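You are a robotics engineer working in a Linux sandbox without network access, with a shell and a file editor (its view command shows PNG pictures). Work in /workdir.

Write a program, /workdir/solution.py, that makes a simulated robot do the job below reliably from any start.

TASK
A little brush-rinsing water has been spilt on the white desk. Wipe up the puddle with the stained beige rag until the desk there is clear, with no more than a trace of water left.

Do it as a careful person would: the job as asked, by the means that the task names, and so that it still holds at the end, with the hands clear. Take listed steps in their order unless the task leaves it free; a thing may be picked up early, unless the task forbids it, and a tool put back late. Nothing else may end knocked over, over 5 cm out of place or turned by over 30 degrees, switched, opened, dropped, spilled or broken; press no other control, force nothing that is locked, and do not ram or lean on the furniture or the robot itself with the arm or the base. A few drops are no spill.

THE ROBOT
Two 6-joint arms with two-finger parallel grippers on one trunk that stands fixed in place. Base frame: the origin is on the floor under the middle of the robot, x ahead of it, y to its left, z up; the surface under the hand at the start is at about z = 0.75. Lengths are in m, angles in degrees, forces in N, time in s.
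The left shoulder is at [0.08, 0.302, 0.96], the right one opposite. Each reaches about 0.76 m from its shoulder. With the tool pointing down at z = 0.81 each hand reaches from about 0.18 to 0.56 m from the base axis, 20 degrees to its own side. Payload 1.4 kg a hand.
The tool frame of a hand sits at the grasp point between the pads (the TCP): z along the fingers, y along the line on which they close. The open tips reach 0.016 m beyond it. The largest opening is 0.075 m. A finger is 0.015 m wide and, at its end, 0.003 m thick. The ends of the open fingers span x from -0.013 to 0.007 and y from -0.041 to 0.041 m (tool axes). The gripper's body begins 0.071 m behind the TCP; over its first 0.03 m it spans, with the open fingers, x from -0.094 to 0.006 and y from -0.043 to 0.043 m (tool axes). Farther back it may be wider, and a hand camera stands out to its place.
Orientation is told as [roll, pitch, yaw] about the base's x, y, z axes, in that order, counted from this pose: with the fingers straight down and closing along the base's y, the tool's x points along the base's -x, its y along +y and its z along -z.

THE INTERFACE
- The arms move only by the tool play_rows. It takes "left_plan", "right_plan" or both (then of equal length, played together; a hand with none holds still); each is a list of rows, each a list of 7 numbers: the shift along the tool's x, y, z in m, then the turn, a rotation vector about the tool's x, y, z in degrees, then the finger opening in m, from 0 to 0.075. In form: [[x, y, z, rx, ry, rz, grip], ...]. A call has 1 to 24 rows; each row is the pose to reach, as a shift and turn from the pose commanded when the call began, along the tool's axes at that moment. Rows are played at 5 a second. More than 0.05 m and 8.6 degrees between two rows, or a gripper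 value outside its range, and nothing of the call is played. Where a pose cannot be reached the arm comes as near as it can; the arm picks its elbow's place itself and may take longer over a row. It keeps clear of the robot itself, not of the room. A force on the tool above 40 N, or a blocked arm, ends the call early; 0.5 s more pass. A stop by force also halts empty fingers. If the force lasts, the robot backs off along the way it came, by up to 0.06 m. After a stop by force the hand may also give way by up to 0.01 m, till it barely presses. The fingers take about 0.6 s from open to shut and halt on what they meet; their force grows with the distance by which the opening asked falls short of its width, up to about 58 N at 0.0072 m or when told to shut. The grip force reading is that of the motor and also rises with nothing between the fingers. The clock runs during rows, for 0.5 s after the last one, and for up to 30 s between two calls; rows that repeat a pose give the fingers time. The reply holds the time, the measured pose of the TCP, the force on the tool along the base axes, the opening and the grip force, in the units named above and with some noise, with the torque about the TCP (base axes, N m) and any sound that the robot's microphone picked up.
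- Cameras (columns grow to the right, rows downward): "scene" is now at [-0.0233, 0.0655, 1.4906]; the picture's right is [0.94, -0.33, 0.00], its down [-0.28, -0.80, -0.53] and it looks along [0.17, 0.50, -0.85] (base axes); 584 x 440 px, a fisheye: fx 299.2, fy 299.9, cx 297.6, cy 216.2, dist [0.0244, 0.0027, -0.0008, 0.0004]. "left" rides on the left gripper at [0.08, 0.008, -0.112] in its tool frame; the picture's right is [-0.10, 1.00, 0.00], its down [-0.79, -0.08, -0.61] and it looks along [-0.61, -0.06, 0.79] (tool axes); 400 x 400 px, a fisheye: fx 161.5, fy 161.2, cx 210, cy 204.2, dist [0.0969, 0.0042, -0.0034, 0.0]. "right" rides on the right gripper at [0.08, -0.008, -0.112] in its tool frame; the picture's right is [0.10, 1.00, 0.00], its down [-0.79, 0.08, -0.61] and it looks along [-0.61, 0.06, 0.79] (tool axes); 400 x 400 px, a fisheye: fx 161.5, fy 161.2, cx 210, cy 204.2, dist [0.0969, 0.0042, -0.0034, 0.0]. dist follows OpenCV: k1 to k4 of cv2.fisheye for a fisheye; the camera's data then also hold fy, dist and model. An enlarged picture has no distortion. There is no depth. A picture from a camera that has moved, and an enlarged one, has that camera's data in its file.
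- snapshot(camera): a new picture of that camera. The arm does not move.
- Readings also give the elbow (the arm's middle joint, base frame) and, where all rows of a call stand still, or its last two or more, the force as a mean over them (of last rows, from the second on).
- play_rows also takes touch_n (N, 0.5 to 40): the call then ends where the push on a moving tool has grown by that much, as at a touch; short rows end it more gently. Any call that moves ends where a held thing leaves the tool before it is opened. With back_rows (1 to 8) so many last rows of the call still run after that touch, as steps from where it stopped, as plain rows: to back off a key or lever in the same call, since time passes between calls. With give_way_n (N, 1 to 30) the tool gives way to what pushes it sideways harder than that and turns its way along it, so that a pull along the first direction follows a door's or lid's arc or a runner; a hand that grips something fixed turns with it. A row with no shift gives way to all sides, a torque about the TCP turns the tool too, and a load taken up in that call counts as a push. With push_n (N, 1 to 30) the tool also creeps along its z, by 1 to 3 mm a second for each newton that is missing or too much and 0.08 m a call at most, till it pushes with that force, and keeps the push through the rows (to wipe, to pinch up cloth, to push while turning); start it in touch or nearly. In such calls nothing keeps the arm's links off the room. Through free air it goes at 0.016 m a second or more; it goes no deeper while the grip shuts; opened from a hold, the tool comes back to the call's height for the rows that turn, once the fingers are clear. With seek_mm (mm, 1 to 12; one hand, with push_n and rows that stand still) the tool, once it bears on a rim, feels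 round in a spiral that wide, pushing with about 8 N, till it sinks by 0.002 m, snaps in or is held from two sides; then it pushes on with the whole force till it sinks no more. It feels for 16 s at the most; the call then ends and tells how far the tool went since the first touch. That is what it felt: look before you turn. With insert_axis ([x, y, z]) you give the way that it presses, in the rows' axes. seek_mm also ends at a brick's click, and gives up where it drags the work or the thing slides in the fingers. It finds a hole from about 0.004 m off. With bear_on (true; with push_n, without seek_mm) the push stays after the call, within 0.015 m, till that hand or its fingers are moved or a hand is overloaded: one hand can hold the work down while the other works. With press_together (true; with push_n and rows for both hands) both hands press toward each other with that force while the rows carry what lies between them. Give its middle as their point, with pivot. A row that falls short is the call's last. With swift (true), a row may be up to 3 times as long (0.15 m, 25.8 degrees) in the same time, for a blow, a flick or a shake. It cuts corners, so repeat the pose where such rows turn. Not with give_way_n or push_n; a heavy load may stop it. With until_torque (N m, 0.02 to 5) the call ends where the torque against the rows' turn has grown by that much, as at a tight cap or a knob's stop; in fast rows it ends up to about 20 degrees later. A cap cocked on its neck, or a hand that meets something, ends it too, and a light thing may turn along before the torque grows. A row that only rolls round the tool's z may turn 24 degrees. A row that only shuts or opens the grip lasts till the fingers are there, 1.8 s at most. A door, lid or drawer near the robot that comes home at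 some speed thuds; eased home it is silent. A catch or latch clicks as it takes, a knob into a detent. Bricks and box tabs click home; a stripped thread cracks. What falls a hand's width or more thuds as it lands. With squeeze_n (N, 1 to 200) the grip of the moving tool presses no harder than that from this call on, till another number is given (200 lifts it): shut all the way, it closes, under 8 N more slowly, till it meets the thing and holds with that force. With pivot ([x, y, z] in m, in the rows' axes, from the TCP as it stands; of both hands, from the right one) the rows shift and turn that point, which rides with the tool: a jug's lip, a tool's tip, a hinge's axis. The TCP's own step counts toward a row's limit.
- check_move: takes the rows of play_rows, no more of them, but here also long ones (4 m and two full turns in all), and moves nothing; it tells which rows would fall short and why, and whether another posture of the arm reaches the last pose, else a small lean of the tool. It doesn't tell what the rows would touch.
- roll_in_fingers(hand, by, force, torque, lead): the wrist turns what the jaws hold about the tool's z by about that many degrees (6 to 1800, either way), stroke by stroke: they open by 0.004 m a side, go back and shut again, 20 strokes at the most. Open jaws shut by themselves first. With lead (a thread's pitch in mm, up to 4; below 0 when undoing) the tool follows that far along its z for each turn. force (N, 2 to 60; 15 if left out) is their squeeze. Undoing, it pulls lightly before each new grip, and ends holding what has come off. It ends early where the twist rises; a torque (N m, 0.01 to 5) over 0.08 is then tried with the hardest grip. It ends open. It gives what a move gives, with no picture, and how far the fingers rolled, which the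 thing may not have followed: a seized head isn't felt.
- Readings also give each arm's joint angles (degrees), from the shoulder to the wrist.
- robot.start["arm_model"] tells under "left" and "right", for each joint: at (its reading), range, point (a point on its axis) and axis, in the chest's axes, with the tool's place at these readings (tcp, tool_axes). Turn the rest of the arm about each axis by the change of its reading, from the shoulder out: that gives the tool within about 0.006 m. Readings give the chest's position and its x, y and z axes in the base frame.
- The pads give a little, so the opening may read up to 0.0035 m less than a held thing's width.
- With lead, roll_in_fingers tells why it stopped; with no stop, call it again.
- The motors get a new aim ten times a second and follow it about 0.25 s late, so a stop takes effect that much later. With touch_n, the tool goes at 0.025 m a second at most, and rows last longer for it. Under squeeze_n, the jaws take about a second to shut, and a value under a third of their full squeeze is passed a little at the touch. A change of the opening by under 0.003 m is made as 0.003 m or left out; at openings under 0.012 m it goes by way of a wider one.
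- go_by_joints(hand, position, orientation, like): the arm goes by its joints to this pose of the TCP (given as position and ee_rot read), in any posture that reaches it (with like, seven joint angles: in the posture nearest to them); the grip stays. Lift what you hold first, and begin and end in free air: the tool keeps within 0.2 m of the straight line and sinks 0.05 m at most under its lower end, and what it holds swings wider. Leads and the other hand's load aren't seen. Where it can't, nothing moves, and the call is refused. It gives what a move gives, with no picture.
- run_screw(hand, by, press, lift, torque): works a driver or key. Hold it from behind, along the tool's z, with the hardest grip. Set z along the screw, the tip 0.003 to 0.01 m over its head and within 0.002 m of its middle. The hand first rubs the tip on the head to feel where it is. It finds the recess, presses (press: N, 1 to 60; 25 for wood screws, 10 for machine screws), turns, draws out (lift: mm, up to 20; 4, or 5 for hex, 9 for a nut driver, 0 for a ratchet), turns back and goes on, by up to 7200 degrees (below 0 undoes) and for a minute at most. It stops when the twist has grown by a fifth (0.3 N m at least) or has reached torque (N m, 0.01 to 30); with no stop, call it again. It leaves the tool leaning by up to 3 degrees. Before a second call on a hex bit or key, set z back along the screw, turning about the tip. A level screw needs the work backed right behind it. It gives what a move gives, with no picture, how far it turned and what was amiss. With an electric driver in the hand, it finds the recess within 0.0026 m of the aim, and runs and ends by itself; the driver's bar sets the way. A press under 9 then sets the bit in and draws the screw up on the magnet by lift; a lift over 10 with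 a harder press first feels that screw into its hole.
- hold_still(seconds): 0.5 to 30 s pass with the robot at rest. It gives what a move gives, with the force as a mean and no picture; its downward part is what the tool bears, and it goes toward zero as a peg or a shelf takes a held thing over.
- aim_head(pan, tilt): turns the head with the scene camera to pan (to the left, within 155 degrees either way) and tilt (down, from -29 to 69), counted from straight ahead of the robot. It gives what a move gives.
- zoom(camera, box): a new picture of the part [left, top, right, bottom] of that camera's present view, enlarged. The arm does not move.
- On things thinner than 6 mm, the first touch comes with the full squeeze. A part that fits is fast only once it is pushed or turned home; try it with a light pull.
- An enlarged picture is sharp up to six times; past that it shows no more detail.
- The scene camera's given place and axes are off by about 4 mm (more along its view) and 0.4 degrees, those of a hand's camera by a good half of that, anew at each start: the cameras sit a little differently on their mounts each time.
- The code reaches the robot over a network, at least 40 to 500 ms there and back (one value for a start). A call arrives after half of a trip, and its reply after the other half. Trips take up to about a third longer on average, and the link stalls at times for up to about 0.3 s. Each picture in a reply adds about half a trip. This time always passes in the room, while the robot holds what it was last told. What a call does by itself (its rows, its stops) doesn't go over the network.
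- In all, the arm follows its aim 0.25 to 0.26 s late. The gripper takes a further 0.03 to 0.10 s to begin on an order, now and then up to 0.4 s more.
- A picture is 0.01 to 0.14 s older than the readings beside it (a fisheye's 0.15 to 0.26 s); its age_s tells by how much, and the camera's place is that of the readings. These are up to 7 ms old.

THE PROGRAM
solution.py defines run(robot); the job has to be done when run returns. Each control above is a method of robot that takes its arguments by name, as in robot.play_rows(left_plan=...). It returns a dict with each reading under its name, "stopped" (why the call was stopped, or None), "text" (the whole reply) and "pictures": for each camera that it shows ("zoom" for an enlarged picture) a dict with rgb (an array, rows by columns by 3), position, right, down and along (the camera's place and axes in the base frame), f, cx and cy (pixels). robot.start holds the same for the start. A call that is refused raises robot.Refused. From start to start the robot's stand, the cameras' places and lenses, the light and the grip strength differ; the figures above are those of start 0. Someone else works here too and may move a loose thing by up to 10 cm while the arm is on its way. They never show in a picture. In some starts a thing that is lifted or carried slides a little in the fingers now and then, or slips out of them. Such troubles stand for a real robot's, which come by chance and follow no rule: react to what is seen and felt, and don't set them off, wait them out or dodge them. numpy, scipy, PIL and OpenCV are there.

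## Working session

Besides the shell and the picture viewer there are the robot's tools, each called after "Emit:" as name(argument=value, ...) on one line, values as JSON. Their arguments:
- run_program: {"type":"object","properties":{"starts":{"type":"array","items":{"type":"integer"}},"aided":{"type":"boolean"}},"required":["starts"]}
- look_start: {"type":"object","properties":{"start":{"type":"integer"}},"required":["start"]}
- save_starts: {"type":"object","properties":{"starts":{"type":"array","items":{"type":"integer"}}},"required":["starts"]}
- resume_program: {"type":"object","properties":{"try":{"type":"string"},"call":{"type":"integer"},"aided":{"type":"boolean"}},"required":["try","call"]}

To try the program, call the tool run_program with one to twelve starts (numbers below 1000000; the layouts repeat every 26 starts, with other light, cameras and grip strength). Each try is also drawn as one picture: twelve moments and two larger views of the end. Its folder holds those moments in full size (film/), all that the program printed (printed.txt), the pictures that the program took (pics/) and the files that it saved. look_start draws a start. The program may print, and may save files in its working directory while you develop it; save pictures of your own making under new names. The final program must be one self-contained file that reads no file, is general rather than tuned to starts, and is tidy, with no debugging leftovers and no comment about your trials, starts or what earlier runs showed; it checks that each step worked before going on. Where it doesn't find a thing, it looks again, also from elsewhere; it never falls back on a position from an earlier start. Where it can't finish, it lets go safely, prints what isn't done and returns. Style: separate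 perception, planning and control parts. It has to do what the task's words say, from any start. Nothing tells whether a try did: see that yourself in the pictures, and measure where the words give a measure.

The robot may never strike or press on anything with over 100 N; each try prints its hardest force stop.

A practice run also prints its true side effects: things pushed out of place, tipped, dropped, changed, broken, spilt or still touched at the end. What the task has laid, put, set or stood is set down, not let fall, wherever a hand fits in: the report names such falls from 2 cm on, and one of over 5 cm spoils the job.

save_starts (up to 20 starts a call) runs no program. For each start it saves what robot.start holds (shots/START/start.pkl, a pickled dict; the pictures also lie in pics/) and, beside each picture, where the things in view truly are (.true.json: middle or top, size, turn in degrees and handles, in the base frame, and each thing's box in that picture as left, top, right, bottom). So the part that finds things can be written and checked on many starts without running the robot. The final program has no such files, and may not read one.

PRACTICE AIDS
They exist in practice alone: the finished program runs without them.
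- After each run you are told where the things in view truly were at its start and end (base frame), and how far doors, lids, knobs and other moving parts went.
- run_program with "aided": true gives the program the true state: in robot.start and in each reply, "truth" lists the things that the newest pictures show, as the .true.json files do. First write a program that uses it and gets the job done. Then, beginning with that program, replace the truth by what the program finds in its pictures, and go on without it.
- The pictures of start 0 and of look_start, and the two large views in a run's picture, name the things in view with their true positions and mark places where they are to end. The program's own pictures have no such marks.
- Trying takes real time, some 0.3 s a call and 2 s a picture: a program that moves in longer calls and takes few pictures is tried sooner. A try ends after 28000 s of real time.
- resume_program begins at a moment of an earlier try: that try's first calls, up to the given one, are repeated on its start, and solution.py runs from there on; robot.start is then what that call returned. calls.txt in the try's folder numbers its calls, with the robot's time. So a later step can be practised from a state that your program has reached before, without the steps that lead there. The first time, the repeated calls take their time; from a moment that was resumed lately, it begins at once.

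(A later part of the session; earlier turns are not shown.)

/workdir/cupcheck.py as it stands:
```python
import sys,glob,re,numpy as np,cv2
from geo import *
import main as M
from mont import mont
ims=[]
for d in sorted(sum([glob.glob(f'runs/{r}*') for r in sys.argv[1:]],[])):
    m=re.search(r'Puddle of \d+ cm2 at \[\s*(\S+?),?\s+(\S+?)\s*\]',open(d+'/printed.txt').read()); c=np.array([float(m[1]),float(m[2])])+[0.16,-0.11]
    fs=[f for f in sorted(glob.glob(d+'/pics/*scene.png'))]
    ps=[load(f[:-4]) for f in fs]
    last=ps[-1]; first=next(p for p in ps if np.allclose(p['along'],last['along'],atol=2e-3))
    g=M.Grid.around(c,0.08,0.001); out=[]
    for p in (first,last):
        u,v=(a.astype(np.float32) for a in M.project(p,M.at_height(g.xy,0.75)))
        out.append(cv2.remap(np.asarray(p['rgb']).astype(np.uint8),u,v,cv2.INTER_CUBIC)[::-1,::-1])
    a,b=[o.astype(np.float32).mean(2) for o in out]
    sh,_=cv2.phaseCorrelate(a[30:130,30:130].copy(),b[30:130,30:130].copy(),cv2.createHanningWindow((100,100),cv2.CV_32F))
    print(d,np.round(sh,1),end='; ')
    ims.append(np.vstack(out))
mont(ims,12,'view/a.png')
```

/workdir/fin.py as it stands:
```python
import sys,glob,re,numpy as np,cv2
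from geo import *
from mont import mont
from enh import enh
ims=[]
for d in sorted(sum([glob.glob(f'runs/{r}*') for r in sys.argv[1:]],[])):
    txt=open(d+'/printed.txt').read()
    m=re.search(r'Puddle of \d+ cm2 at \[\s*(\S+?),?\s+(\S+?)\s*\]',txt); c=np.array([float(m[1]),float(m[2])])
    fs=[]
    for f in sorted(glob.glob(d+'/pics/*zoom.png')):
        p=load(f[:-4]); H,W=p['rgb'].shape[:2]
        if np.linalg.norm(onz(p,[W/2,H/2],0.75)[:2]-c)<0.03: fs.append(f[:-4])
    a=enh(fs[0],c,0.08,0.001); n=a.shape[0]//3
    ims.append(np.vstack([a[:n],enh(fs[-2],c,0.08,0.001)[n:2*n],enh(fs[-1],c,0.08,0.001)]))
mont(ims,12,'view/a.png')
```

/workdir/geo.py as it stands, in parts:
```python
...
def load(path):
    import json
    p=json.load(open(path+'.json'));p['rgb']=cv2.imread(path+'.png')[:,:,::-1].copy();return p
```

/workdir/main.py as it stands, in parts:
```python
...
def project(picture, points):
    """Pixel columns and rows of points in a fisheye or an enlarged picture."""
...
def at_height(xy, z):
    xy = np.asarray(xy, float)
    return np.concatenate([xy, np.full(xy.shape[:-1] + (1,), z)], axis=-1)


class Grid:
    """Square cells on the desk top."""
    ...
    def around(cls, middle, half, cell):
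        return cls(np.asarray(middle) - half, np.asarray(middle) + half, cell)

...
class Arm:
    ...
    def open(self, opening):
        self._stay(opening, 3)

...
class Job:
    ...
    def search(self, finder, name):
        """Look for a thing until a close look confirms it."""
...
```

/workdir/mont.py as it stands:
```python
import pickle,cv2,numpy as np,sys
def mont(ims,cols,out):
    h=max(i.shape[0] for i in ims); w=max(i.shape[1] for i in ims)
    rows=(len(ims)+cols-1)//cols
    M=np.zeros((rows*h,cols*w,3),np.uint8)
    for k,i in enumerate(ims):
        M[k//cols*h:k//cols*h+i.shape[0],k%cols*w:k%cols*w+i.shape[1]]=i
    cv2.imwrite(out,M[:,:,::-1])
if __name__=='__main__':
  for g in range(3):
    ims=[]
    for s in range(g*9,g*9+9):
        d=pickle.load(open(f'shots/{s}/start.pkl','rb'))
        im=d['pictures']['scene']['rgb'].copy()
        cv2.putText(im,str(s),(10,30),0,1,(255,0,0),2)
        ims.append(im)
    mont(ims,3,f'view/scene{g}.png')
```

View /workdir/view/a.png

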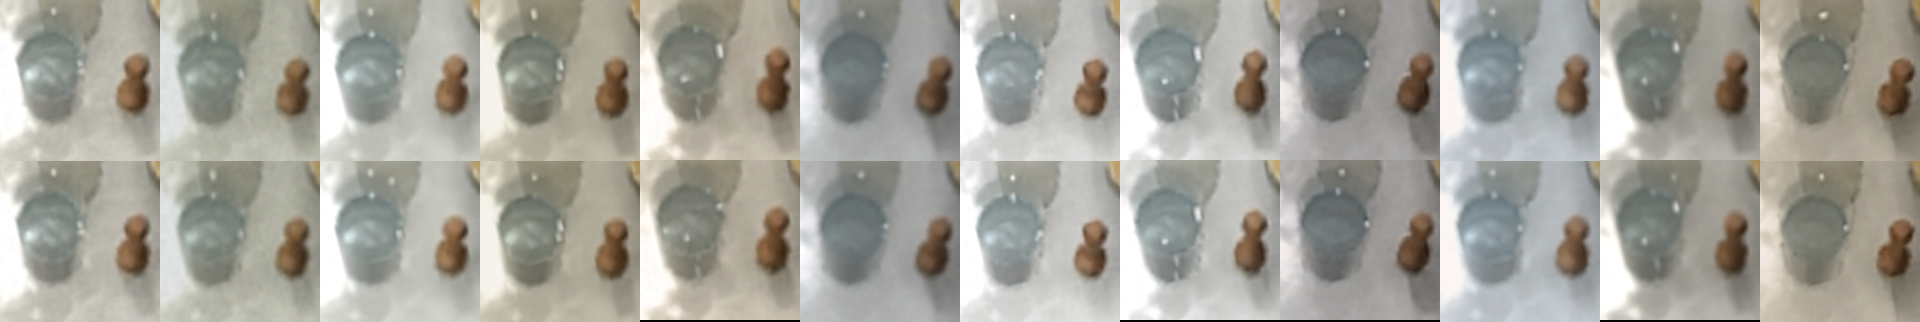

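Emit:
run_program(starts=[1337,4242,9001,15873,27184,56789,123457,314159,500003,678910,808081,999331])

```text
start 1337: the program ran to its end; ended at 154 s after 92 calls; force stops 0; side effects: none; picture: runs/026_start1337/film.png
truly, at the start (base frame, m): stained rag middle [0.359, 0.284, 0.757], its own corners [[0.423, 0.229, 0.753], [0.352, 0.199, 0.751], [0.266, 0.313, 0.751], [0.362, 0.322, 0.751]], 71% lying open; rinsing cup middle [0.396, 0.037, 0.793], turned 180.0 degrees; wax dauber middle [0.392, -0.042, 0.785], turned 180.0 degrees; yellow paint brush middle [0.384, -0.119, 0.837], turned -178.0 degrees; red paint brush middle [0.385, -0.132, 0.838], turned 179.0 degrees; brush pot middle [0.405, -0.125, 0.8], turned 180.0 degrees; yellow jar cap middle [0.384, 0.446, 0.789], turned -90.0 degrees; yellow paint jar middle [0.384, 0.446, 0.771], turned -90.0 degrees; open wax tin middle [0.49, -0.095, 0.76], turned 180.0 degrees; black jar cap middle [0.386, 0.522, 0.789], turned -90.0 degrees; red jar cap middle [0.447, 0.466, 0.789], turned -90.0 degrees; black paint jar middle [0.386, 0.522, 0.771], turned -90.0 degrees; red paint jar middle [0.447, 0.466, 0.771], turned -90.0 degrees; grey insole middle [0.582, 0.023, 0.752], turned 3.0 degrees; green jar cap middle [0.51, 0.478, 0.789], turned -90.0 degrees; green paint jar middle [0.51, 0.478, 0.771], turned -90.0 degrees
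truly, at the end (base frame, m): stained rag middle [0.363, 0.295, 0.759], its own corners [[0.423, 0.316, 0.752], [0.341, 0.277, 0.75], [0.308, 0.27, 0.75], [0.404, 0.336, 0.754]], 31% lying open; yellow jar cap middle [0.384, 0.446, 0.789], turned -90.0 degrees; yellow paint jar middle [0.384, 0.446, 0.771], turned -90.0 degrees; black jar cap middle [0.386, 0.522, 0.789], turned -90.0 degrees; red jar cap middle [0.447, 0.466, 0.789], turned -90.0 degrees; black paint jar middle [0.386, 0.522, 0.771], turned -90.0 degrees; red paint jar middle [0.447, 0.466, 0.771], turned -90.0 degrees; green jar cap middle [0.51, 0.478, 0.789], turned -90.0 degrees; kitchen scale middle [0.49, -0.45, 0.759], turned -90.0 degrees; red paint brush middle [0.385, -0.132, 0.838], turned 179.0 degrees; green paint jar middle [0.51, 0.478, 0.771], turned -90.0 degrees; yellow paint brush middle [0.384, -0.119, 0.837], turned -178.0 degrees; brush pot middle [0.405, -0.125, 0.8], turned 180.0 degrees; brown sneaker middle [0.529, -0.235, 0.801], turned -176.0 degrees; white paint jar middle [0.574, 0.412, 0.771], turned -90.0 degrees; white shoelace middle [0.495, -0.605, 0.752]
truly, parts that move: kitchen scale tare button slides from 0 (shut) to 2 (open) mm: -0 at the start, -0 to -0 on the way, -0 at the end
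Puddle of 24 cm2 at [0.251 0.123].
Rag taken at [0.352 0.285].
Wipe 1: no water to be seen.
Wipe 2: no water to be seen.
Done: the desk is clear and the rag lies back in its place.

start 4242: the program ran to its end; ended at 171 s after 92 calls; force stops 0; side effects: none; picture: runs/026_start4242/film.png
truly, at the start (base frame, m): stained rag middle [0.359, 0.234, 0.757], its own corners [[0.423, 0.179, 0.753], [0.352, 0.149, 0.751], [0.266, 0.263, 0.751], [0.362, 0.272, 0.751]], 71% lying open; rinsing cup middle [0.396, -0.013, 0.793], turned 180.0 degrees; wax dauber middle [0.392, -0.092, 0.785], turned 180.0 degrees; yellow paint brush middle [0.384, -0.169, 0.837], turned -178.0 degrees; red paint brush middle [0.385, -0.182, 0.838], turned 179.0 degrees; yellow jar cap middle [0.384, 0.396, 0.789], turned -90.0 degrees; brush pot middle [0.405, -0.175, 0.8], turned 180.0 degrees; yellow paint jar middle [0.384, 0.396, 0.771], turned -90.0 degrees; red jar cap middle [0.447, 0.416, 0.789], turned -90.0 degrees; black jar cap middle [0.386, 0.472, 0.789], turned -90.0 degrees; red paint jar middle [0.447, 0.416, 0.771], turned -90.0 degrees; black paint jar middle [0.386, 0.472, 0.771], turned -90.0 degrees; open wax tin middle [0.49, -0.145, 0.76], turned 180.0 degrees; green jar cap middle [0.51, 0.428, 0.789], turned -90.0 degrees; green paint jar middle [0.51, 0.428, 0.771], turned -90.0 degrees; grey insole middle [0.582, -0.027, 0.752], turned 3.0 degrees
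truly, at the end (base frame, m): stained rag middle [0.365, 0.242, 0.761], its own corners [[0.418, 0.268, 0.751], [0.353, 0.227, 0.751], [0.314, 0.228, 0.752], [0.406, 0.281, 0.752]], 30% lying open; yellow jar cap middle [0.384, 0.396, 0.789], turned -90.0 degrees; black jar cap middle [0.386, 0.472, 0.789], turned -90.0 degrees; yellow paint jar middle [0.384, 0.396, 0.771], turned -90.0 degrees; black paint jar middle [0.386, 0.472, 0.771], turned -90.0 degrees; red jar cap middle [0.447, 0.416, 0.789], turned -90.0 degrees; red paint brush middle [0.385, -0.182, 0.838], turned 179.0 degrees; red paint jar middle [0.447, 0.416, 0.771], turned -90.0 degrees; yellow paint brush middle [0.384, -0.169, 0.837], turned -178.0 degrees; kitchen scale tare button middle [0.404, -0.555, 0.769], slid to -0.0 (shut 0.0, open 0.002); green jar cap middle [0.51, 0.428, 0.789], turned -90.0 degrees; brush pot middle [0.405, -0.175, 0.8], turned 180.0 degrees; green paint jar middle [0.51, 0.428, 0.771], turned -90.0 degrees; kitchen scale middle [0.49, -0.5, 0.759], turned -90.0 degrees; brown sneaker middle [0.529, -0.285, 0.801], turned -176.0 degrees; white paint jar middle [0.574, 0.362, 0.771], turned -90.0 degrees
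truly, parts that move: kitchen scale tare button slides from 0 (shut) to 2 (open) mm: -0 at the start, -0 to -0 on the way, -0 at the end; right desk drawer slides from 0 (shut) to 220 (open) mm: 0 at the start, 0 to 0 on the way, 0 at the end
Puddle of 24 cm2 at [0.259 0.076].
Rag taken at [0.352 0.234].
Wipe 1: no water to be seen.
Wipe 2: no water to be seen.
Done: the desk is clear and the rag lies back in its place.

start 9001: the program ran to its end; ended at 151 s after 92 calls; force stops 0; side effects: none; picture: runs/026_start9001/film.png
truly, at the start (base frame, m): stained rag middle [0.359, 0.284, 0.757], its own corners [[0.423, 0.229, 0.753], [0.352, 0.199, 0.751], [0.266, 0.313, 0.751], [0.362, 0.322, 0.751]], 71% lying open; yellow paint brush middle [0.384, -0.119, 0.837], turned -178.0 degrees; red paint brush middle [0.385, -0.132, 0.838], turned 179.0 degrees; rinsing cup middle [0.396, 0.037, 0.793], turned 180.0 degrees; wax dauber middle [0.392, -0.042, 0.785], turned 180.0 degrees; yellow jar cap middle [0.384, 0.446, 0.789], turned -90.0 degrees; brush pot middle [0.405, -0.125, 0.8], turned 180.0 degrees; yellow paint jar middle [0.384, 0.446, 0.771], turned -90.0 degrees; red jar cap middle [0.447, 0.466, 0.789], turned -90.0 degrees; black jar cap middle [0.386, 0.522, 0.789], turned -90.0 degrees; red paint jar middle [0.447, 0.466, 0.771], turned -90.0 degrees; black paint jar middle [0.386, 0.522, 0.771], turned -90.0 degrees; open wax tin middle [0.49, -0.095, 0.76], turned 180.0 degrees; green jar cap middle [0.51, 0.478, 0.789], turned -90.0 degrees; green paint jar middle [0.51, 0.478, 0.771], turned -90.0 degrees; white paint jar middle [0.574, 0.412, 0.771], turned -90.0 degrees
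truly, at the end (base frame, m): stained rag middle [0.366, 0.29, 0.761], its own corners [[0.414, 0.281, 0.751], [0.347, 0.271, 0.753], [0.34, 0.284, 0.75], [0.395, 0.331, 0.752]], 25% lying open; yellow jar cap middle [0.384, 0.446, 0.789], turned -90.0 degrees; yellow paint jar middle [0.384, 0.446, 0.771], turned -90.0 degrees; black jar cap middle [0.386, 0.522, 0.789], turned -90.0 degrees; red jar cap middle [0.447, 0.466, 0.789], turned -90.0 degrees; black paint jar middle [0.386, 0.522, 0.771], turned -90.0 degrees; red paint jar middle [0.447, 0.466, 0.771], turned -90.0 degrees; green jar cap middle [0.51, 0.478, 0.789], turned -90.0 degrees; red paint brush middle [0.385, -0.132, 0.838], turned 179.0 degrees; kitchen scale middle [0.49, -0.45, 0.759], turned -90.0 degrees; green paint jar middle [0.51, 0.478, 0.771], turned -90.0 degrees; yellow paint brush middle [0.384, -0.119, 0.837], turned -178.0 degrees; brush pot middle [0.405, -0.125, 0.8], turned 180.0 degrees; brown sneaker middle [0.529, -0.235, 0.801], turned -176.0 degrees; white paint jar middle [0.574, 0.412, 0.771], turned -90.0 degrees; white shoelace middle [0.495, -0.605, 0.752]
truly, parts that move: kitchen scale tare button slides from 0 (shut) to 2 (open) mm: -0 at the start, -0 to -0 on the way, -0 at the end
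Puddle of 25 cm2 at [0.255 0.122].
Rag taken at [0.356 0.283].
Wipe 1: no water to be seen.
Wipe 2: no water to be seen.
Done: the desk is clear and the rag lies back in its place.

start 15873: the program ran to its end; ended at 174 s after 92 calls; force stops 0; side effects: none; picture: runs/026_start15873/film.png
truly, at the start (base frame, m): stained rag middle [0.359, 0.284, 0.757], its own corners [[0.423, 0.229, 0.753], [0.352, 0.199, 0.751], [0.266, 0.313, 0.751], [0.362, 0.322, 0.751]], 71% lying open; rinsing cup middle [0.396, 0.037, 0.793], turned 180.0 degrees; yellow jar cap middle [0.384, 0.446, 0.789], turned -90.0 degrees; wax dauber middle [0.392, -0.042, 0.785], turned 180.0 degrees; yellow paint brush middle [0.384, -0.119, 0.837], turned -178.0 degrees; yellow paint jar middle [0.384, 0.446, 0.771], turned -90.0 degrees; red paint brush middle [0.385, -0.132, 0.838], turned 179.0 degrees; black jar cap middle [0.386, 0.522, 0.789], turned -90.0 degrees; red jar cap middle [0.447, 0.466, 0.789], turned -90.0 degrees; black paint jar middle [0.386, 0.522, 0.771], turned -90.0 degrees; brush pot middle [0.405, -0.125, 0.8], turned 180.0 degrees; red paint jar middle [0.447, 0.466, 0.771], turned -90.0 degrees; green jar cap middle [0.51, 0.478, 0.789], turned -90.0 degrees; green paint jar middle [0.51, 0.478, 0.771], turned -90.0 degrees; open wax tin middle [0.49, -0.095, 0.76], turned 180.0 degrees; white paint jar middle [0.574, 0.412, 0.771], turned -90.0 degrees
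truly, at the end (base frame, m): stained rag middle [0.367, 0.29, 0.761], its own corners [[0.423, 0.286, 0.751], [0.325, 0.281, 0.752], [0.316, 0.268, 0.758], [0.414, 0.315, 0.753]], 29% lying open; yellow jar cap middle [0.384, 0.446, 0.789], turned -90.0 degrees; yellow paint jar middle [0.384, 0.446, 0.771], turned -90.0 degrees; black jar cap middle [0.386, 0.522, 0.789], turned -90.0 degrees; red jar cap middle [0.447, 0.466, 0.789], turned -90.0 degrees; black paint jar middle [0.386, 0.522, 0.771], turned -90.0 degrees; kitchen scale tare button middle [0.404, -0.505, 0.769], slid to -0.0 (shut 0.0, open 0.002); red paint jar middle [0.447, 0.466, 0.771], turned -90.0 degrees; green jar cap middle [0.51, 0.478, 0.789], turned -90.0 degrees; kitchen scale middle [0.49, -0.45, 0.759], turned -90.0 degrees; red paint brush middle [0.385, -0.132, 0.838], turned 179.0 degrees; green paint jar middle [0.51, 0.478, 0.771], turned -90.0 degrees; yellow paint brush middle [0.384, -0.119, 0.837], turned -178.0 degrees; brush pot middle [0.405, -0.125, 0.8], turned 180.0 degrees; brown sneaker middle [0.529, -0.235, 0.801], turned -176.0 degrees; white paint jar middle [0.574, 0.412, 0.771], turned -90.0 degrees
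truly, parts that move: kitchen scale tare button slides from 0 (shut) to 2 (open) mm: -0 at the start, -0 to -0 on the way, -0 at the end
Puddle of 24 cm2 at [0.253 0.115].
Rag taken at [0.343 0.286].
Wipe 1: no water to be seen.
Wipe 2: no water to be seen.
Done: the desk is clear and the rag lies back in its place.

start 27184: the program ran to its end; ended at 160 s after 92 calls; force stops 0; side effects: none; picture: runs/026_start27184/film.png
truly, at the start (base frame, m): stained rag middle [0.359, 0.234, 0.757], its own corners [[0.423, 0.179, 0.753], [0.352, 0.149, 0.751], [0.266, 0.263, 0.751], [0.362, 0.272, 0.751]], 71% lying open; rinsing cup middle [0.396, -0.013, 0.793], turned 180.0 degrees; wax dauber middle [0.392, -0.092, 0.785], turned 180.0 degrees; yellow paint brush middle [0.384, -0.169, 0.837], turned -178.0 degrees; red paint brush middle [0.385, -0.182, 0.838], turned 179.0 degrees; yellow jar cap middle [0.384, 0.396, 0.789], turned -90.0 degrees; brush pot middle [0.405, -0.175, 0.8], turned 180.0 degrees; yellow paint jar middle [0.384, 0.396, 0.771], turned -90.0 degrees; black jar cap middle [0.386, 0.472, 0.789], turned -90.0 degrees; red jar cap middle [0.447, 0.416, 0.789], turned -90.0 degrees; black paint jar middle [0.386, 0.472, 0.771], turned -90.0 degrees; open wax tin middle [0.49, -0.145, 0.76], turned 180.0 degrees; red paint jar middle [0.447, 0.416, 0.771], turned -90.0 degrees; green jar cap middle [0.51, 0.428, 0.789], turned -90.0 degrees; green paint jar middle [0.51, 0.428, 0.771], turned -90.0 degrees; grey insole middle [0.582, -0.027, 0.752], turned 3.0 degrees
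truly, at the end (base frame, m): stained rag middle [0.368, 0.236, 0.761], its own corners [[0.415, 0.229, 0.751], [0.352, 0.198, 0.754], [0.344, 0.253, 0.751], [0.415, 0.266, 0.75]], 30% lying open; yellow jar cap middle [0.384, 0.396, 0.789], turned -90.0 degrees; black jar cap middle [0.386, 0.472, 0.789], turned -90.0 degrees; yellow paint jar middle [0.384, 0.396, 0.771], turned -90.0 degrees; black paint jar middle [0.386, 0.472, 0.771], turned -90.0 degrees; red jar cap middle [0.447, 0.416, 0.789], turned -90.0 degrees; red paint brush middle [0.385, -0.182, 0.838], turned 179.0 degrees; red paint jar middle [0.447, 0.416, 0.771], turned -90.0 degrees; kitchen scale tare button middle [0.404, -0.555, 0.769], slid to -0.0 (shut 0.0, open 0.002); green jar cap middle [0.51, 0.428, 0.789], turned -90.0 degrees; brush pot middle [0.405, -0.175, 0.8], turned 180.0 degrees; green paint jar middle [0.51, 0.428, 0.771], turned -90.0 degrees; kitchen scale middle [0.49, -0.5, 0.759], turned -90.0 degrees; brown sneaker middle [0.529, -0.285, 0.801], turned -176.0 degrees; white paint jar middle [0.574, 0.362, 0.771], turned -90.0 degrees; mixing cup middle [0.585, 0.438, 0.773], turned 180.0 degrees
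truly, parts that move: kitchen scale tare button slides from 0 (shut) to 2 (open) mm: -0 at the start, -0 to -0 on the way, -0 at the end; right desk drawer slides from 0 (shut) to 220 (open) mm: 0 at the start, 0 to 0 on the way, 0 at the end
Puddle of 24 cm2 at [0.267 0.066].
Rag taken at [0.355 0.237].
Wipe 1: no water to be seen.
Wipe 2: no water to be seen.
Done: the desk is clear and the rag lies back in its place.

start 56789: the program ran to its end; ended at 172 s after 92 calls; force stops 0; side effects: none; picture: runs/026_start56789/film.png
truly, at the start (base frame, m): stained rag middle [0.359, 0.284, 0.757], its own corners [[0.423, 0.229, 0.753], [0.352, 0.199, 0.751], [0.266, 0.313, 0.751], [0.362, 0.322, 0.751]], 71% lying open; yellow paint brush middle [0.384, -0.119, 0.837], turned -178.0 degrees; red paint brush middle [0.385, -0.132, 0.838], turned 179.0 degrees; rinsing cup middle [0.396, 0.037, 0.793], turned 180.0 degrees; wax dauber middle [0.392, -0.042, 0.785], turned 180.0 degrees; brush pot middle [0.405, -0.125, 0.8], turned 180.0 degrees; yellow jar cap middle [0.384, 0.446, 0.789], turned -90.0 degrees; yellow paint jar middle [0.384, 0.446, 0.771], turned -90.0 degrees; black jar cap middle [0.386, 0.522, 0.789], turned -90.0 degrees; open wax tin middle [0.49, -0.095, 0.76], turned 180.0 degrees; red jar cap middle [0.447, 0.466, 0.789], turned -90.0 degrees; black paint jar middle [0.386, 0.522, 0.771], turned -90.0 degrees; red paint jar middle [0.447, 0.466, 0.771], turned -90.0 degrees; green jar cap middle [0.51, 0.478, 0.789], turned -90.0 degrees; green paint jar middle [0.51, 0.478, 0.771], turned -90.0 degrees; grey insole middle [0.582, 0.023, 0.752], turned 3.0 degrees
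truly, at the end (base frame, m): stained rag middle [0.365, 0.292, 0.76], its own corners [[0.409, 0.272, 0.753], [0.345, 0.286, 0.75], [0.321, 0.265, 0.75], [0.418, 0.327, 0.752]], 31% lying open; yellow jar cap middle [0.384, 0.446, 0.789], turned -90.0 degrees; yellow paint jar middle [0.384, 0.446, 0.771], turned -90.0 degrees; black jar cap middle [0.386, 0.522, 0.789], turned -90.0 degrees; red jar cap middle [0.447, 0.466, 0.789], turned -90.0 degrees; black paint jar middle [0.386, 0.522, 0.771], turned -90.0 degrees; red paint jar middle [0.447, 0.466, 0.771], turned -90.0 degrees; green jar cap middle [0.51, 0.478, 0.789], turned -90.0 degrees; red paint brush middle [0.385, -0.132, 0.838], turned 179.0 degrees; kitchen scale middle [0.49, -0.45, 0.759], turned -90.0 degrees; yellow paint brush middle [0.384, -0.119, 0.837], turned -178.0 degrees; green paint jar middle [0.51, 0.478, 0.771], turned -90.0 degrees; brush pot middle [0.405, -0.125, 0.8], turned 180.0 degrees; brown sneaker middle [0.529, -0.235, 0.801], turned -176.0 degrees; white paint jar middle [0.574, 0.412, 0.771], turned -90.0 degrees; white shoelace middle [0.495, -0.605, 0.752]
truly, parts that move: kitchen scale tare button slides from 0 (shut) to 2 (open) mm: -0 at the start, -0 to -0 on the way, -0 at the end
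Puddle of 25 cm2 at [0.251 0.132].
Rag taken at [0.353 0.283].
Wipe 1: no water to be seen.
Wipe 2: no water to be seen.
Done: the desk is clear and the rag lies back in its place.

start 123457: the program ran to its end; ended at 159 s after 92 calls; force stops 0; side effects: none; picture: runs/026_start123457/film.png
truly, at the start (base frame, m): stained rag middle [0.409, 0.284, 0.757], its own corners [[0.473, 0.229, 0.753], [0.402, 0.199, 0.751], [0.316, 0.313, 0.751], [0.412, 0.322, 0.751]], 71% lying open; yellow paint brush middle [0.434, -0.119, 0.837], turned -178.0 degrees; rinsing cup middle [0.446, 0.037, 0.793], turned 180.0 degrees; wax dauber middle [0.442, -0.042, 0.785], turned 180.0 degrees; yellow jar cap middle [0.434, 0.446, 0.789], turned -90.0 degrees; brush pot middle [0.455, -0.125, 0.8], turned 180.0 degrees; yellow paint jar middle [0.434, 0.446, 0.771], turned -90.0 degrees; black jar cap middle [0.436, 0.522, 0.789], turned -90.0 degrees; red jar cap middle [0.497, 0.466, 0.789], turned -90.0 degrees; black paint jar middle [0.436, 0.522, 0.771], turned -90.0 degrees; red paint jar middle [0.497, 0.466, 0.771], turned -90.0 degrees; open wax tin middle [0.54, -0.095, 0.76], turned 180.0 degrees; green jar cap middle [0.56, 0.478, 0.789], turned -90.0 degrees; green paint jar middle [0.56, 0.478, 0.771], turned -90.0 degrees; white paint jar middle [0.624, 0.412, 0.771], turned -90.0 degrees; grey insole middle [0.632, 0.023, 0.752], turned 3.0 degrees
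truly, at the end (base frame, m): stained rag middle [0.415, 0.287, 0.761], its own corners [[0.452, 0.307, 0.751], [0.401, 0.268, 0.75], [0.374, 0.259, 0.764], [0.445, 0.311, 0.752]], 28% lying open; yellow jar cap middle [0.434, 0.446, 0.789], turned -90.0 degrees; yellow paint jar middle [0.434, 0.446, 0.771], turned -90.0 degrees; black jar cap middle [0.436, 0.522, 0.789], turned -90.0 degrees; black paint jar middle [0.436, 0.522, 0.771], turned -90.0 degrees; red jar cap middle [0.497, 0.466, 0.789], turned -90.0 degrees; red paint jar middle [0.497, 0.466, 0.771], turned -90.0 degrees; red paint brush middle [0.435, -0.132, 0.838], turned 179.0 degrees; green jar cap middle [0.56, 0.478, 0.789], turned -90.0 degrees; kitchen scale middle [0.54, -0.45, 0.759], turned -90.0 degrees; yellow paint brush middle [0.434, -0.119, 0.837], turned -178.0 degrees; green paint jar middle [0.56, 0.478, 0.771], turned -90.0 degrees; brush pot middle [0.455, -0.125, 0.8], turned 180.0 degrees; brown sneaker middle [0.579, -0.235, 0.801], turned -176.0 degrees; white paint jar middle [0.624, 0.412, 0.771], turned -90.0 degrees; white shoelace middle [0.545, -0.605, 0.752]
truly, parts that move: kitchen scale tare button slides from 0 (shut) to 2 (open) mm: -0 at the start, -0 to -0 on the way, -0 at the end; right desk drawer slides from 0 (shut) to 220 (open) mm: 0 at the start, 0 to 0 on the way, 0 at the end
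Puddle of 24 cm2 at [0.305 0.118].
Rag taken at [0.397 0.288].
Wipe 1: no water to be seen.
Wipe 2: no water to be seen.
Done: the desk is clear and the rag lies back in its place.

start 314159: the program ran to its end; ended at 157 s after 92 calls; force stops 0; side effects: none; picture: runs/026_start314159/film.png
truly, at the start (base frame, m): stained rag middle [0.359, 0.234, 0.757], its own corners [[0.423, 0.179, 0.753], [0.352, 0.149, 0.751], [0.266, 0.263, 0.751], [0.362, 0.272, 0.751]], 71% lying open; yellow jar cap middle [0.384, 0.396, 0.789], turned -90.0 degrees; black jar cap middle [0.386, 0.472, 0.789], turned -90.0 degrees; red jar cap middle [0.447, 0.416, 0.789], turned -90.0 degrees; yellow paint jar middle [0.384, 0.396, 0.771], turned -90.0 degrees; black paint jar middle [0.386, 0.472, 0.771], turned -90.0 degrees; red paint jar middle [0.447, 0.416, 0.771], turned -90.0 degrees; rinsing cup middle [0.396, -0.013, 0.793], turned 180.0 degrees; green jar cap middle [0.51, 0.428, 0.789], turned -90.0 degrees; wax dauber middle [0.392, -0.092, 0.785], turned 180.0 degrees; yellow paint brush middle [0.384, -0.169, 0.837], turned -178.0 degrees; green paint jar middle [0.51, 0.428, 0.771], turned -90.0 degrees; red paint brush middle [0.385, -0.182, 0.838], turned 179.0 degrees; brush pot middle [0.405, -0.175, 0.8], turned 180.0 degrees; white paint jar middle [0.574, 0.362, 0.771], turned -90.0 degrees; mixing cup middle [0.585, 0.438, 0.773], turned 180.0 degrees
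truly, at the end (base frame, m): stained rag middle [0.36, 0.245, 0.76], its own corners [[0.397, 0.194, 0.753], [0.358, 0.225, 0.751], [0.338, 0.225, 0.751], [0.398, 0.286, 0.751]], 32% lying open; yellow jar cap middle [0.384, 0.396, 0.789], turned -90.0 degrees; black jar cap middle [0.386, 0.472, 0.789], turned -90.0 degrees; yellow paint jar middle [0.384, 0.396, 0.771], turned -90.0 degrees; black paint jar middle [0.386, 0.472, 0.771], turned -90.0 degrees; red jar cap middle [0.447, 0.416, 0.789], turned -90.0 degrees; red paint brush middle [0.385, -0.182, 0.838], turned 179.0 degrees; red paint jar middle [0.447, 0.416, 0.771], turned -90.0 degrees; kitchen scale tare button middle [0.404, -0.555, 0.769], slid to -0.0 (shut 0.0, open 0.002); green jar cap middle [0.51, 0.428, 0.789], turned -90.0 degrees; brush pot middle [0.405, -0.175, 0.8], turned 180.0 degrees; green paint jar middle [0.51, 0.428, 0.771], turned -90.0 degrees; kitchen scale middle [0.49, -0.5, 0.759], turned -90.0 degrees; brown sneaker middle [0.529, -0.285, 0.801], turned -176.0 degrees; white paint jar middle [0.574, 0.362, 0.771], turned -90.0 degrees; mixing cup middle [0.585, 0.438, 0.773], turned 180.0 degrees
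truly, parts that move: kitchen scale tare button slides from 0 (shut) to 2 (open) mm: -0 at the start, -0 to -0 on the way, -0 at the end; right desk drawer slides from 0 (shut) to 220 (open) mm: 0 at the start, 0 to 0 on the way, 0 at the end
Puddle of 24 cm2 at [0.254 0.077].
Rag taken at [0.357 0.229].
Wipe 1: no water to be seen.
Wipe 2: no water to be seen.
Done: the desk is clear and the rag lies back in its place.

start 500003: the program ran to its end; ended at 154 s after 92 calls; force stops 0; side effects: none; picture: runs/026_start500003/film.png
truly, at the start (base frame, m): stained rag middle [0.359, 0.284, 0.757], its own corners [[0.423, 0.229, 0.753], [0.352, 0.199, 0.751], [0.266, 0.313, 0.751], [0.362, 0.322, 0.751]], 71% lying open; rinsing cup middle [0.396, 0.037, 0.793], turned 180.0 degrees; wax dauber middle [0.392, -0.042, 0.785], turned 180.0 degrees; yellow paint brush middle [0.384, -0.119, 0.837], turned -178.0 degrees; red paint brush middle [0.385, -0.132, 0.838], turned 179.0 degrees; brush pot middle [0.405, -0.125, 0.8], turned 180.0 degrees; yellow jar cap middle [0.384, 0.446, 0.789], turned -90.0 degrees; yellow paint jar middle [0.384, 0.446, 0.771], turned -90.0 degrees; red jar cap middle [0.447, 0.466, 0.789], turned -90.0 degrees; black jar cap middle [0.386, 0.522, 0.789], turned -90.0 degrees; open wax tin middle [0.49, -0.095, 0.76], turned 180.0 degrees; red paint jar middle [0.447, 0.466, 0.771], turned -90.0 degrees; black paint jar middle [0.386, 0.522, 0.771], turned -90.0 degrees; green jar cap middle [0.51, 0.478, 0.789], turned -90.0 degrees; green paint jar middle [0.51, 0.478, 0.771], turned -90.0 degrees; grey insole middle [0.582, 0.023, 0.752], turned 3.0 degrees
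truly, at the end (base frame, m): stained rag middle [0.366, 0.297, 0.76], its own corners [[0.431, 0.316, 0.751], [0.338, 0.285, 0.75], [0.311, 0.274, 0.759], [0.411, 0.339, 0.751]], 29% lying open; yellow jar cap middle [0.384, 0.446, 0.789], turned -90.0 degrees; yellow paint jar middle [0.384, 0.446, 0.771], turned -90.0 degrees; black jar cap middle [0.386, 0.522, 0.789], turned -90.0 degrees; red jar cap middle [0.447, 0.466, 0.789], turned -90.0 degrees; black paint jar middle [0.386, 0.522, 0.771], turned -90.0 degrees; red paint jar middle [0.447, 0.466, 0.771], turned -90.0 degrees; green jar cap middle [0.51, 0.478, 0.789], turned -90.0 degrees; red paint brush middle [0.385, -0.132, 0.838], turned 179.0 degrees; kitchen scale middle [0.49, -0.45, 0.759], turned -90.0 degrees; green paint jar middle [0.51, 0.478, 0.771], turned -90.0 degrees; brush pot middle [0.405, -0.125, 0.8], turned 180.0 degrees; brown sneaker middle [0.529, -0.235, 0.801], turned -176.0 degrees; white paint jar middle [0.574, 0.412, 0.771], turned -90.0 degrees; white shoelace middle [0.495, -0.605, 0.752]; mixing cup middle [0.585, 0.488, 0.773], turned 180.0 degrees
truly, parts that move: kitchen scale tare button slides from 0 (shut) to 2 (open) mm: -0 at the start, -0 to -0 on the way, -0 at the end; right desk drawer slides from 0 (shut) to 220 (open) mm: 0 at the start, 0 to 0 on the way, 0 at the end
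Puddle of 24 cm2 at [0.257 0.121].
Rag taken at [0.353 0.284].
Wipe 1: no water to be seen.
Wipe 2: no water to be seen.
Done: the desk is clear and the rag lies back in its place.

start 678910: the program ran to its end; ended at 157 s after 92 calls; force stops 0; side effects: none; picture: runs/026_start678910/film.png
truly, at the start (base frame, m): stained rag middle [0.359, 0.284, 0.757], its own corners [[0.423, 0.229, 0.753], [0.352, 0.199, 0.751], [0.266, 0.313, 0.751], [0.362, 0.322, 0.751]], 71% lying open; rinsing cup middle [0.396, 0.037, 0.793], turned 180.0 degrees; wax dauber middle [0.392, -0.042, 0.785], turned 180.0 degrees; yellow paint brush middle [0.384, -0.119, 0.837], turned -178.0 degrees; red paint brush middle [0.385, -0.132, 0.838], turned 179.0 degrees; brush pot middle [0.405, -0.125, 0.8], turned 180.0 degrees; yellow jar cap middle [0.384, 0.446, 0.789], turned -90.0 degrees; yellow paint jar middle [0.384, 0.446, 0.771], turned -90.0 degrees; red jar cap middle [0.447, 0.466, 0.789], turned -90.0 degrees; open wax tin middle [0.49, -0.095, 0.76], turned 180.0 degrees; black jar cap middle [0.386, 0.522, 0.789], turned -90.0 degrees; red paint jar middle [0.447, 0.466, 0.771], turned -90.0 degrees; black paint jar middle [0.386, 0.522, 0.771], turned -90.0 degrees; green jar cap middle [0.51, 0.478, 0.789], turned -90.0 degrees; grey insole middle [0.582, 0.023, 0.752], turned 3.0 degrees; green paint jar middle [0.51, 0.478, 0.771], turned -90.0 degrees
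truly, at the end (base frame, m): stained rag middle [0.361, 0.306, 0.759], its own corners [[0.433, 0.286, 0.76], [0.356, 0.291, 0.75], [0.33, 0.277, 0.75], [0.407, 0.34, 0.751]], 35% lying open; yellow jar cap middle [0.384, 0.446, 0.789], turned -90.0 degrees; yellow paint jar middle [0.384, 0.446, 0.771], turned -90.0 degrees; black jar cap middle [0.386, 0.522, 0.789], turned -90.0 degrees; red jar cap middle [0.447, 0.466, 0.789], turned -90.0 degrees; black paint jar middle [0.386, 0.522, 0.771], turned -90.0 degrees; red paint jar middle [0.447, 0.466, 0.771], turned -90.0 degrees; kitchen scale middle [0.49, -0.45, 0.759], turned -90.0 degrees; green jar cap middle [0.51, 0.478, 0.789], turned -90.0 degrees; red paint brush middle [0.385, -0.132, 0.838], turned 179.0 degrees; green paint jar middle [0.51, 0.478, 0.771], turned -90.0 degrees; yellow paint brush middle [0.384, -0.119, 0.837], turned -178.0 degrees; brush pot middle [0.405, -0.125, 0.8], turned 180.0 degrees; brown sneaker middle [0.529, -0.235, 0.801], turned -176.0 degrees; white paint jar middle [0.574, 0.412, 0.771], turned -90.0 degrees; white shoelace middle [0.495, -0.605, 0.752]
truly, parts that move: kitchen scale tare button slides from 0 (shut) to 2 (open) mm: -0 at the start, -0 to -0 on the way, -0 at the end
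Puddle of 25 cm2 at [0.263 0.131].
Rag taken at [0.36  0.285].
Wipe 1: no water to be seen.
Wipe 2: no water to be seen.
Done: the desk is clear and the rag lies back in its place.

start 808081: the program ran to its end; ended at 185 s after 92 calls; force stops 0; side effects: none; picture: runs/026_start808081/film.png
truly, at the start (base frame, m): stained rag middle [0.359, 0.234, 0.757], its own corners [[0.423, 0.179, 0.753], [0.352, 0.149, 0.751], [0.266, 0.263, 0.751], [0.362, 0.272, 0.751]], 71% lying open; yellow jar cap middle [0.384, 0.396, 0.789], turned -90.0 degrees; black jar cap middle [0.386, 0.472, 0.789], turned -90.0 degrees; rinsing cup middle [0.396, -0.013, 0.793], turned 180.0 degrees; yellow paint jar middle [0.384, 0.396, 0.771], turned -90.0 degrees; red jar cap middle [0.447, 0.416, 0.789], turned -90.0 degrees; black paint jar middle [0.386, 0.472, 0.771], turned -90.0 degrees; wax dauber middle [0.392, -0.092, 0.785], turned 180.0 degrees; yellow paint brush middle [0.384, -0.169, 0.837], turned -178.0 degrees; red paint brush middle [0.385, -0.182, 0.838], turned 179.0 degrees; red paint jar middle [0.447, 0.416, 0.771], turned -90.0 degrees; brush pot middle [0.405, -0.175, 0.8], turned 180.0 degrees; green jar cap middle [0.51, 0.428, 0.789], turned -90.0 degrees; green paint jar middle [0.51, 0.428, 0.771], turned -90.0 degrees; open wax tin middle [0.49, -0.145, 0.76], turned 180.0 degrees; white paint jar middle [0.574, 0.362, 0.771], turned -90.0 degrees
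truly, at the end (base frame, m): stained rag middle [0.359, 0.244, 0.76], its own corners [[0.415, 0.232, 0.751], [0.335, 0.226, 0.751], [0.316, 0.206, 0.759], [0.416, 0.267, 0.757]], 24% lying open; yellow jar cap middle [0.384, 0.396, 0.789], turned -90.0 degrees; black jar cap middle [0.386, 0.472, 0.789], turned -90.0 degrees; yellow paint jar middle [0.384, 0.396, 0.771], turned -90.0 degrees; black paint jar middle [0.386, 0.472, 0.771], turned -90.0 degrees; red jar cap middle [0.447, 0.416, 0.789], turned -90.0 degrees; red paint brush middle [0.385, -0.182, 0.838], turned 179.0 degrees; red paint jar middle [0.447, 0.416, 0.771], turned -90.0 degrees; kitchen scale tare button middle [0.404, -0.555, 0.769], slid to -0.0 (shut 0.0, open 0.002); green jar cap middle [0.51, 0.428, 0.789], turned -90.0 degrees; brush pot middle [0.405, -0.175, 0.8], turned 180.0 degrees; green paint jar middle [0.51, 0.428, 0.771], turned -90.0 degrees; kitchen scale middle [0.49, -0.5, 0.759], turned -90.0 degrees; brown sneaker middle [0.529, -0.285, 0.801], turned -176.0 degrees; white paint jar middle [0.574, 0.362, 0.771], turned -90.0 degrees; mixing cup middle [0.585, 0.438, 0.773], turned 180.0 degrees
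truly, parts that move: kitchen scale tare button slides from 0 (shut) to 2 (open) mm: -0 at the start, -0 to -0 on the way, -0 at the end; right desk drawer slides from 0 (shut) to 220 (open) mm: 0 at the start, 0 to 0 on the way, 0 at the end
Puddle of 24 cm2 at [0.253 0.061].
Rag taken at [0.353 0.231].
Wipe 1: no water to be seen.
Wipe 2: no water to be seen.
Done: the desk is clear and the rag lies back in its place.

start 999331: the program ran to its end; ended at 161 s after 92 calls; force stops 0; side effects: none; picture: runs/026_start999331/film.png
truly, at the start (base frame, m): stained rag middle [0.359, 0.284, 0.757], its own corners [[0.423, 0.229, 0.753], [0.352, 0.199, 0.751], [0.266, 0.313, 0.751], [0.362, 0.322, 0.751]], 71% lying open; rinsing cup middle [0.396, 0.037, 0.793], turned 180.0 degrees; wax dauber middle [0.392, -0.042, 0.785], turned 180.0 degrees; yellow paint brush middle [0.384, -0.119, 0.837], turned -178.0 degrees; red paint brush middle [0.385, -0.132, 0.838], turned 179.0 degrees; brush pot middle [0.405, -0.125, 0.8], turned 180.0 degrees; yellow jar cap middle [0.384, 0.446, 0.789], turned -90.0 degrees; yellow paint jar middle [0.384, 0.446, 0.771], turned -90.0 degrees; black jar cap middle [0.386, 0.522, 0.789], turned -90.0 degrees; red jar cap middle [0.447, 0.466, 0.789], turned -90.0 degrees; black paint jar middle [0.386, 0.522, 0.771], turned -90.0 degrees; red paint jar middle [0.447, 0.466, 0.771], turned -90.0 degrees; open wax tin middle [0.49, -0.095, 0.76], turned 180.0 degrees; green jar cap middle [0.51, 0.478, 0.789], turned -90.0 degrees; green paint jar middle [0.51, 0.478, 0.771], turned -90.0 degrees; grey insole middle [0.582, 0.023, 0.752], turned 3.0 degrees
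truly, at the end (base frame, m): stained rag middle [0.367, 0.291, 0.759], its own corners [[0.402, 0.269, 0.751], [0.342, 0.274, 0.75], [0.333, 0.275, 0.76], [0.398, 0.334, 0.752]], 29% lying open; yellow jar cap middle [0.384, 0.446, 0.789], turned -90.0 degrees; yellow paint jar middle [0.384, 0.446, 0.771], turned -90.0 degrees; black jar cap middle [0.386, 0.522, 0.789], turned -90.0 degrees; red jar cap middle [0.447, 0.466, 0.789], turned -90.0 degrees; kitchen scale tare button middle [0.404, -0.505, 0.769], slid to -0.0 (shut 0.0, open 0.002); black paint jar middle [0.386, 0.522, 0.771], turned -90.0 degrees; red paint jar middle [0.447, 0.466, 0.771], turned -90.0 degrees; kitchen scale middle [0.49, -0.45, 0.759], turned -90.0 degrees; green jar cap middle [0.51, 0.478, 0.789], turned -90.0 degrees; red paint brush middle [0.385, -0.132, 0.838], turned 179.0 degrees; green paint jar middle [0.51, 0.478, 0.771], turned -90.0 degrees; yellow paint brush middle [0.384, -0.119, 0.837], turned -178.0 degrees; brush pot middle [0.405, -0.125, 0.8], turned 180.0 degrees; brown sneaker middle [0.529, -0.235, 0.801], turned -176.0 degrees; white paint jar middle [0.574, 0.412, 0.771], turned -90.0 degrees
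truly, parts that move: kitchen scale tare button slides from 0 (shut) to 2 (open) mm: -0 at the start, -0 to -0 on the way, -0 at the end; right desk drawer slides from 0 (shut) to 220 (open) mm: 0 at the start, 0 to 0 on the way, 0 at the end
Puddle of 25 cm2 at [0.255 0.12 ].
Rag taken at [0.35  0.279].
Wipe 1: no water to be seen.
Wipe 2: no water to be seen.
Done: the desk is clear and the rag lies back in its place.
```

```bash
cd /workdir && python cupcheck.py 026; echo; python fin.py 026; cmp main.py solution.py && cmp solution.py runs/026_start1337/solution.py && echo "solution.py is the tried file"; grep -n "^import\|^from\|truth\|pickle" solution.py
```

```text
runs/026_start123457 [0.1 0.1]; runs/026_start1337 [-0.1 -0. ]; runs/026_start15873 [-0.1 -0.1]; runs/026_start27184 [ 0. -0.]; runs/026_start314159 [-0.1 -0.1]; runs/026_start4242 [-0.1  0. ]; runs/026_start500003 [-0.5 -1. ]; runs/026_start56789 [ 0. -0.]; runs/026_start678910 [-0.8 -0.7]; runs/026_start808081 [0. 0.]; runs/026_start9001 [-0.  -0.1]; runs/026_start999331 [-0.   0.1]; 
solution.py is the tried file
9:from contextlib import suppress
10:from dataclasses import dataclass
12:import cv2
13:import numpy as np
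14:from scipy import ndimage
15:from scipy.spatial.transform import Rotation
```

View /workdir/view/a.png

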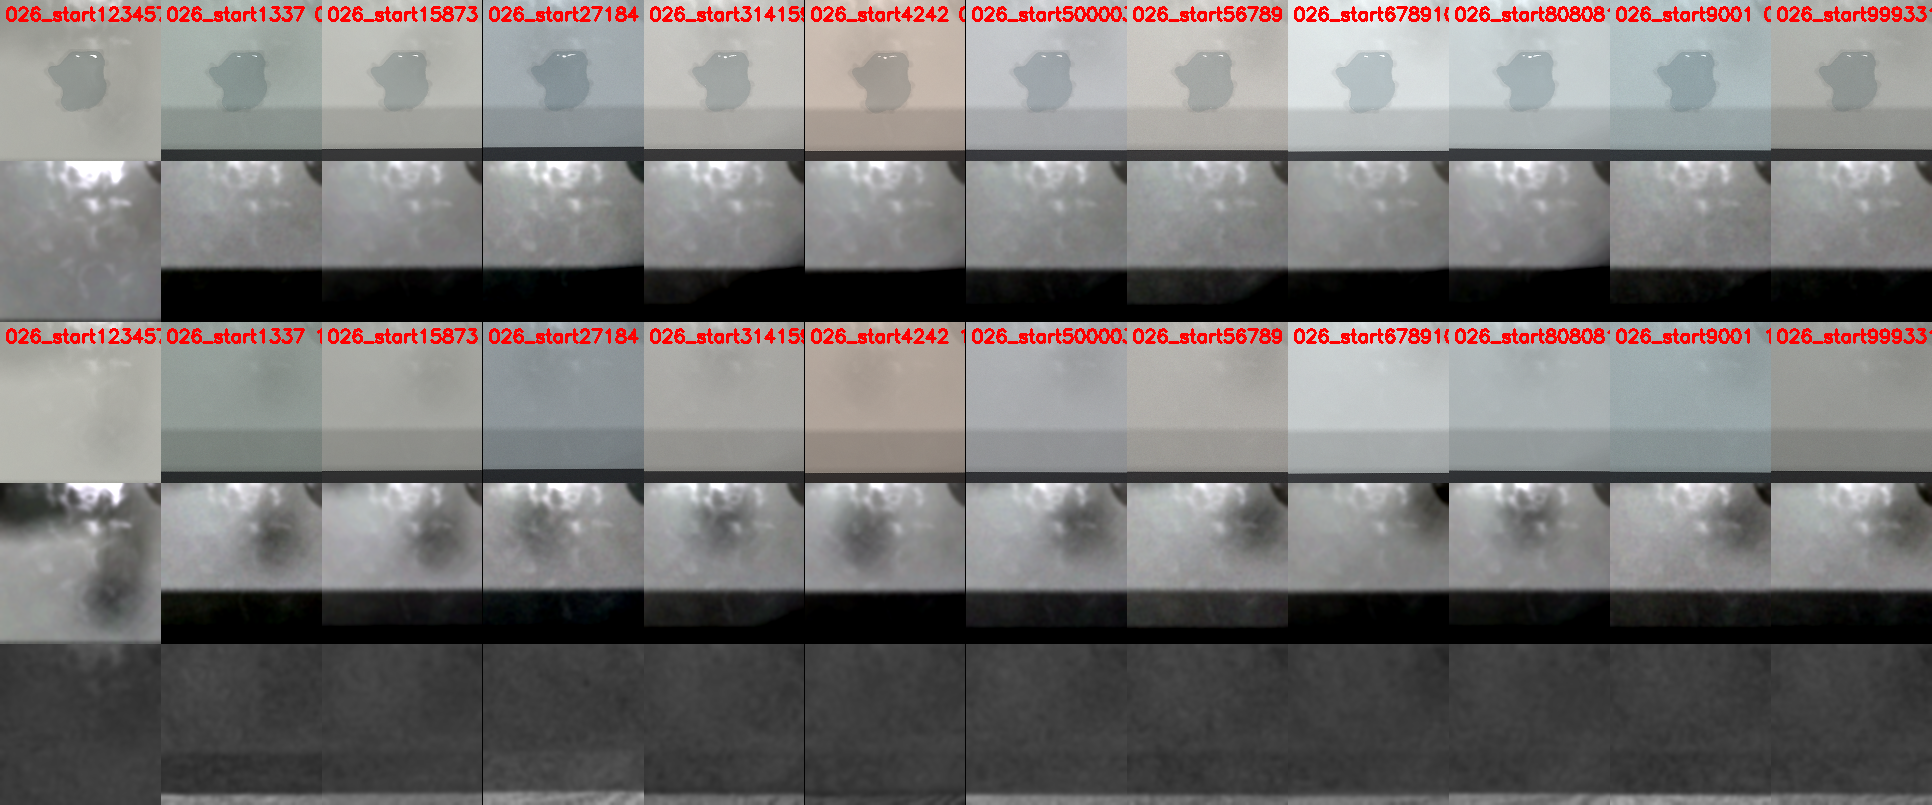

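```bash
cd /workdir && cat > cup2.py <<'EOF'
import sys,glob,re,numpy as np,cv2
from geo import *
import main as M
rows=[]
for d in sys.argv[1:]:
    d='runs/'+d
    m=re.search(r'Puddle of \d+ cm2 at \[\s*(\S+?),?\s+(\S+?)\s*\]',open(d+'/printed.txt').read()); c=np.array([float(m[1]),float(m[2])])+[0.16,-0.11]
    fs=sorted(glob.glob(d+'/pics/*scene.png')); ps=[load(f[:-4]) for f in fs]
    g=M.Grid.around(c,0.08,0.0007); out=[]
    for p in ps:
        u,v=(a.astype(np.float32) for a in M.project(p,M.at_height(g.xy,0.75)))
        out.append(cv2.remap(np.asarray(p['rgb']).astype(np.uint8),u,v,cv2.INTER_CUBIC)[::-1,::-1])
    a,b=out[0].astype(float),out[-1].astype(float); b*=a.mean()/b.mean()
    print(d,[f[-13:-10] for f in fs])
    rows.append(np.hstack([out[0],*out[-4:],np.clip(128+5*(b-a),0,255).astype(np.uint8)]))
cv2.imwrite('view/a.png',np.vstack(rows)[...,::-1])
EOF
python cup2.py 026_start500003 026_start678910 025_start104 026_start56789
```

```text
runs/026_start500003 ['000', '006', '008', '010', '012', '031', '068', '102', '112']
runs/026_start678910 ['000', '006', '008', '010', '012', '032', '069', '103', '113']
runs/025_start104 ['000', '006', '008', '010', '012', '031', '068', '103', '113']
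runs/026_start56789 ['000', '006', '008', '010', '012', '031', '068', '102', '112']
```

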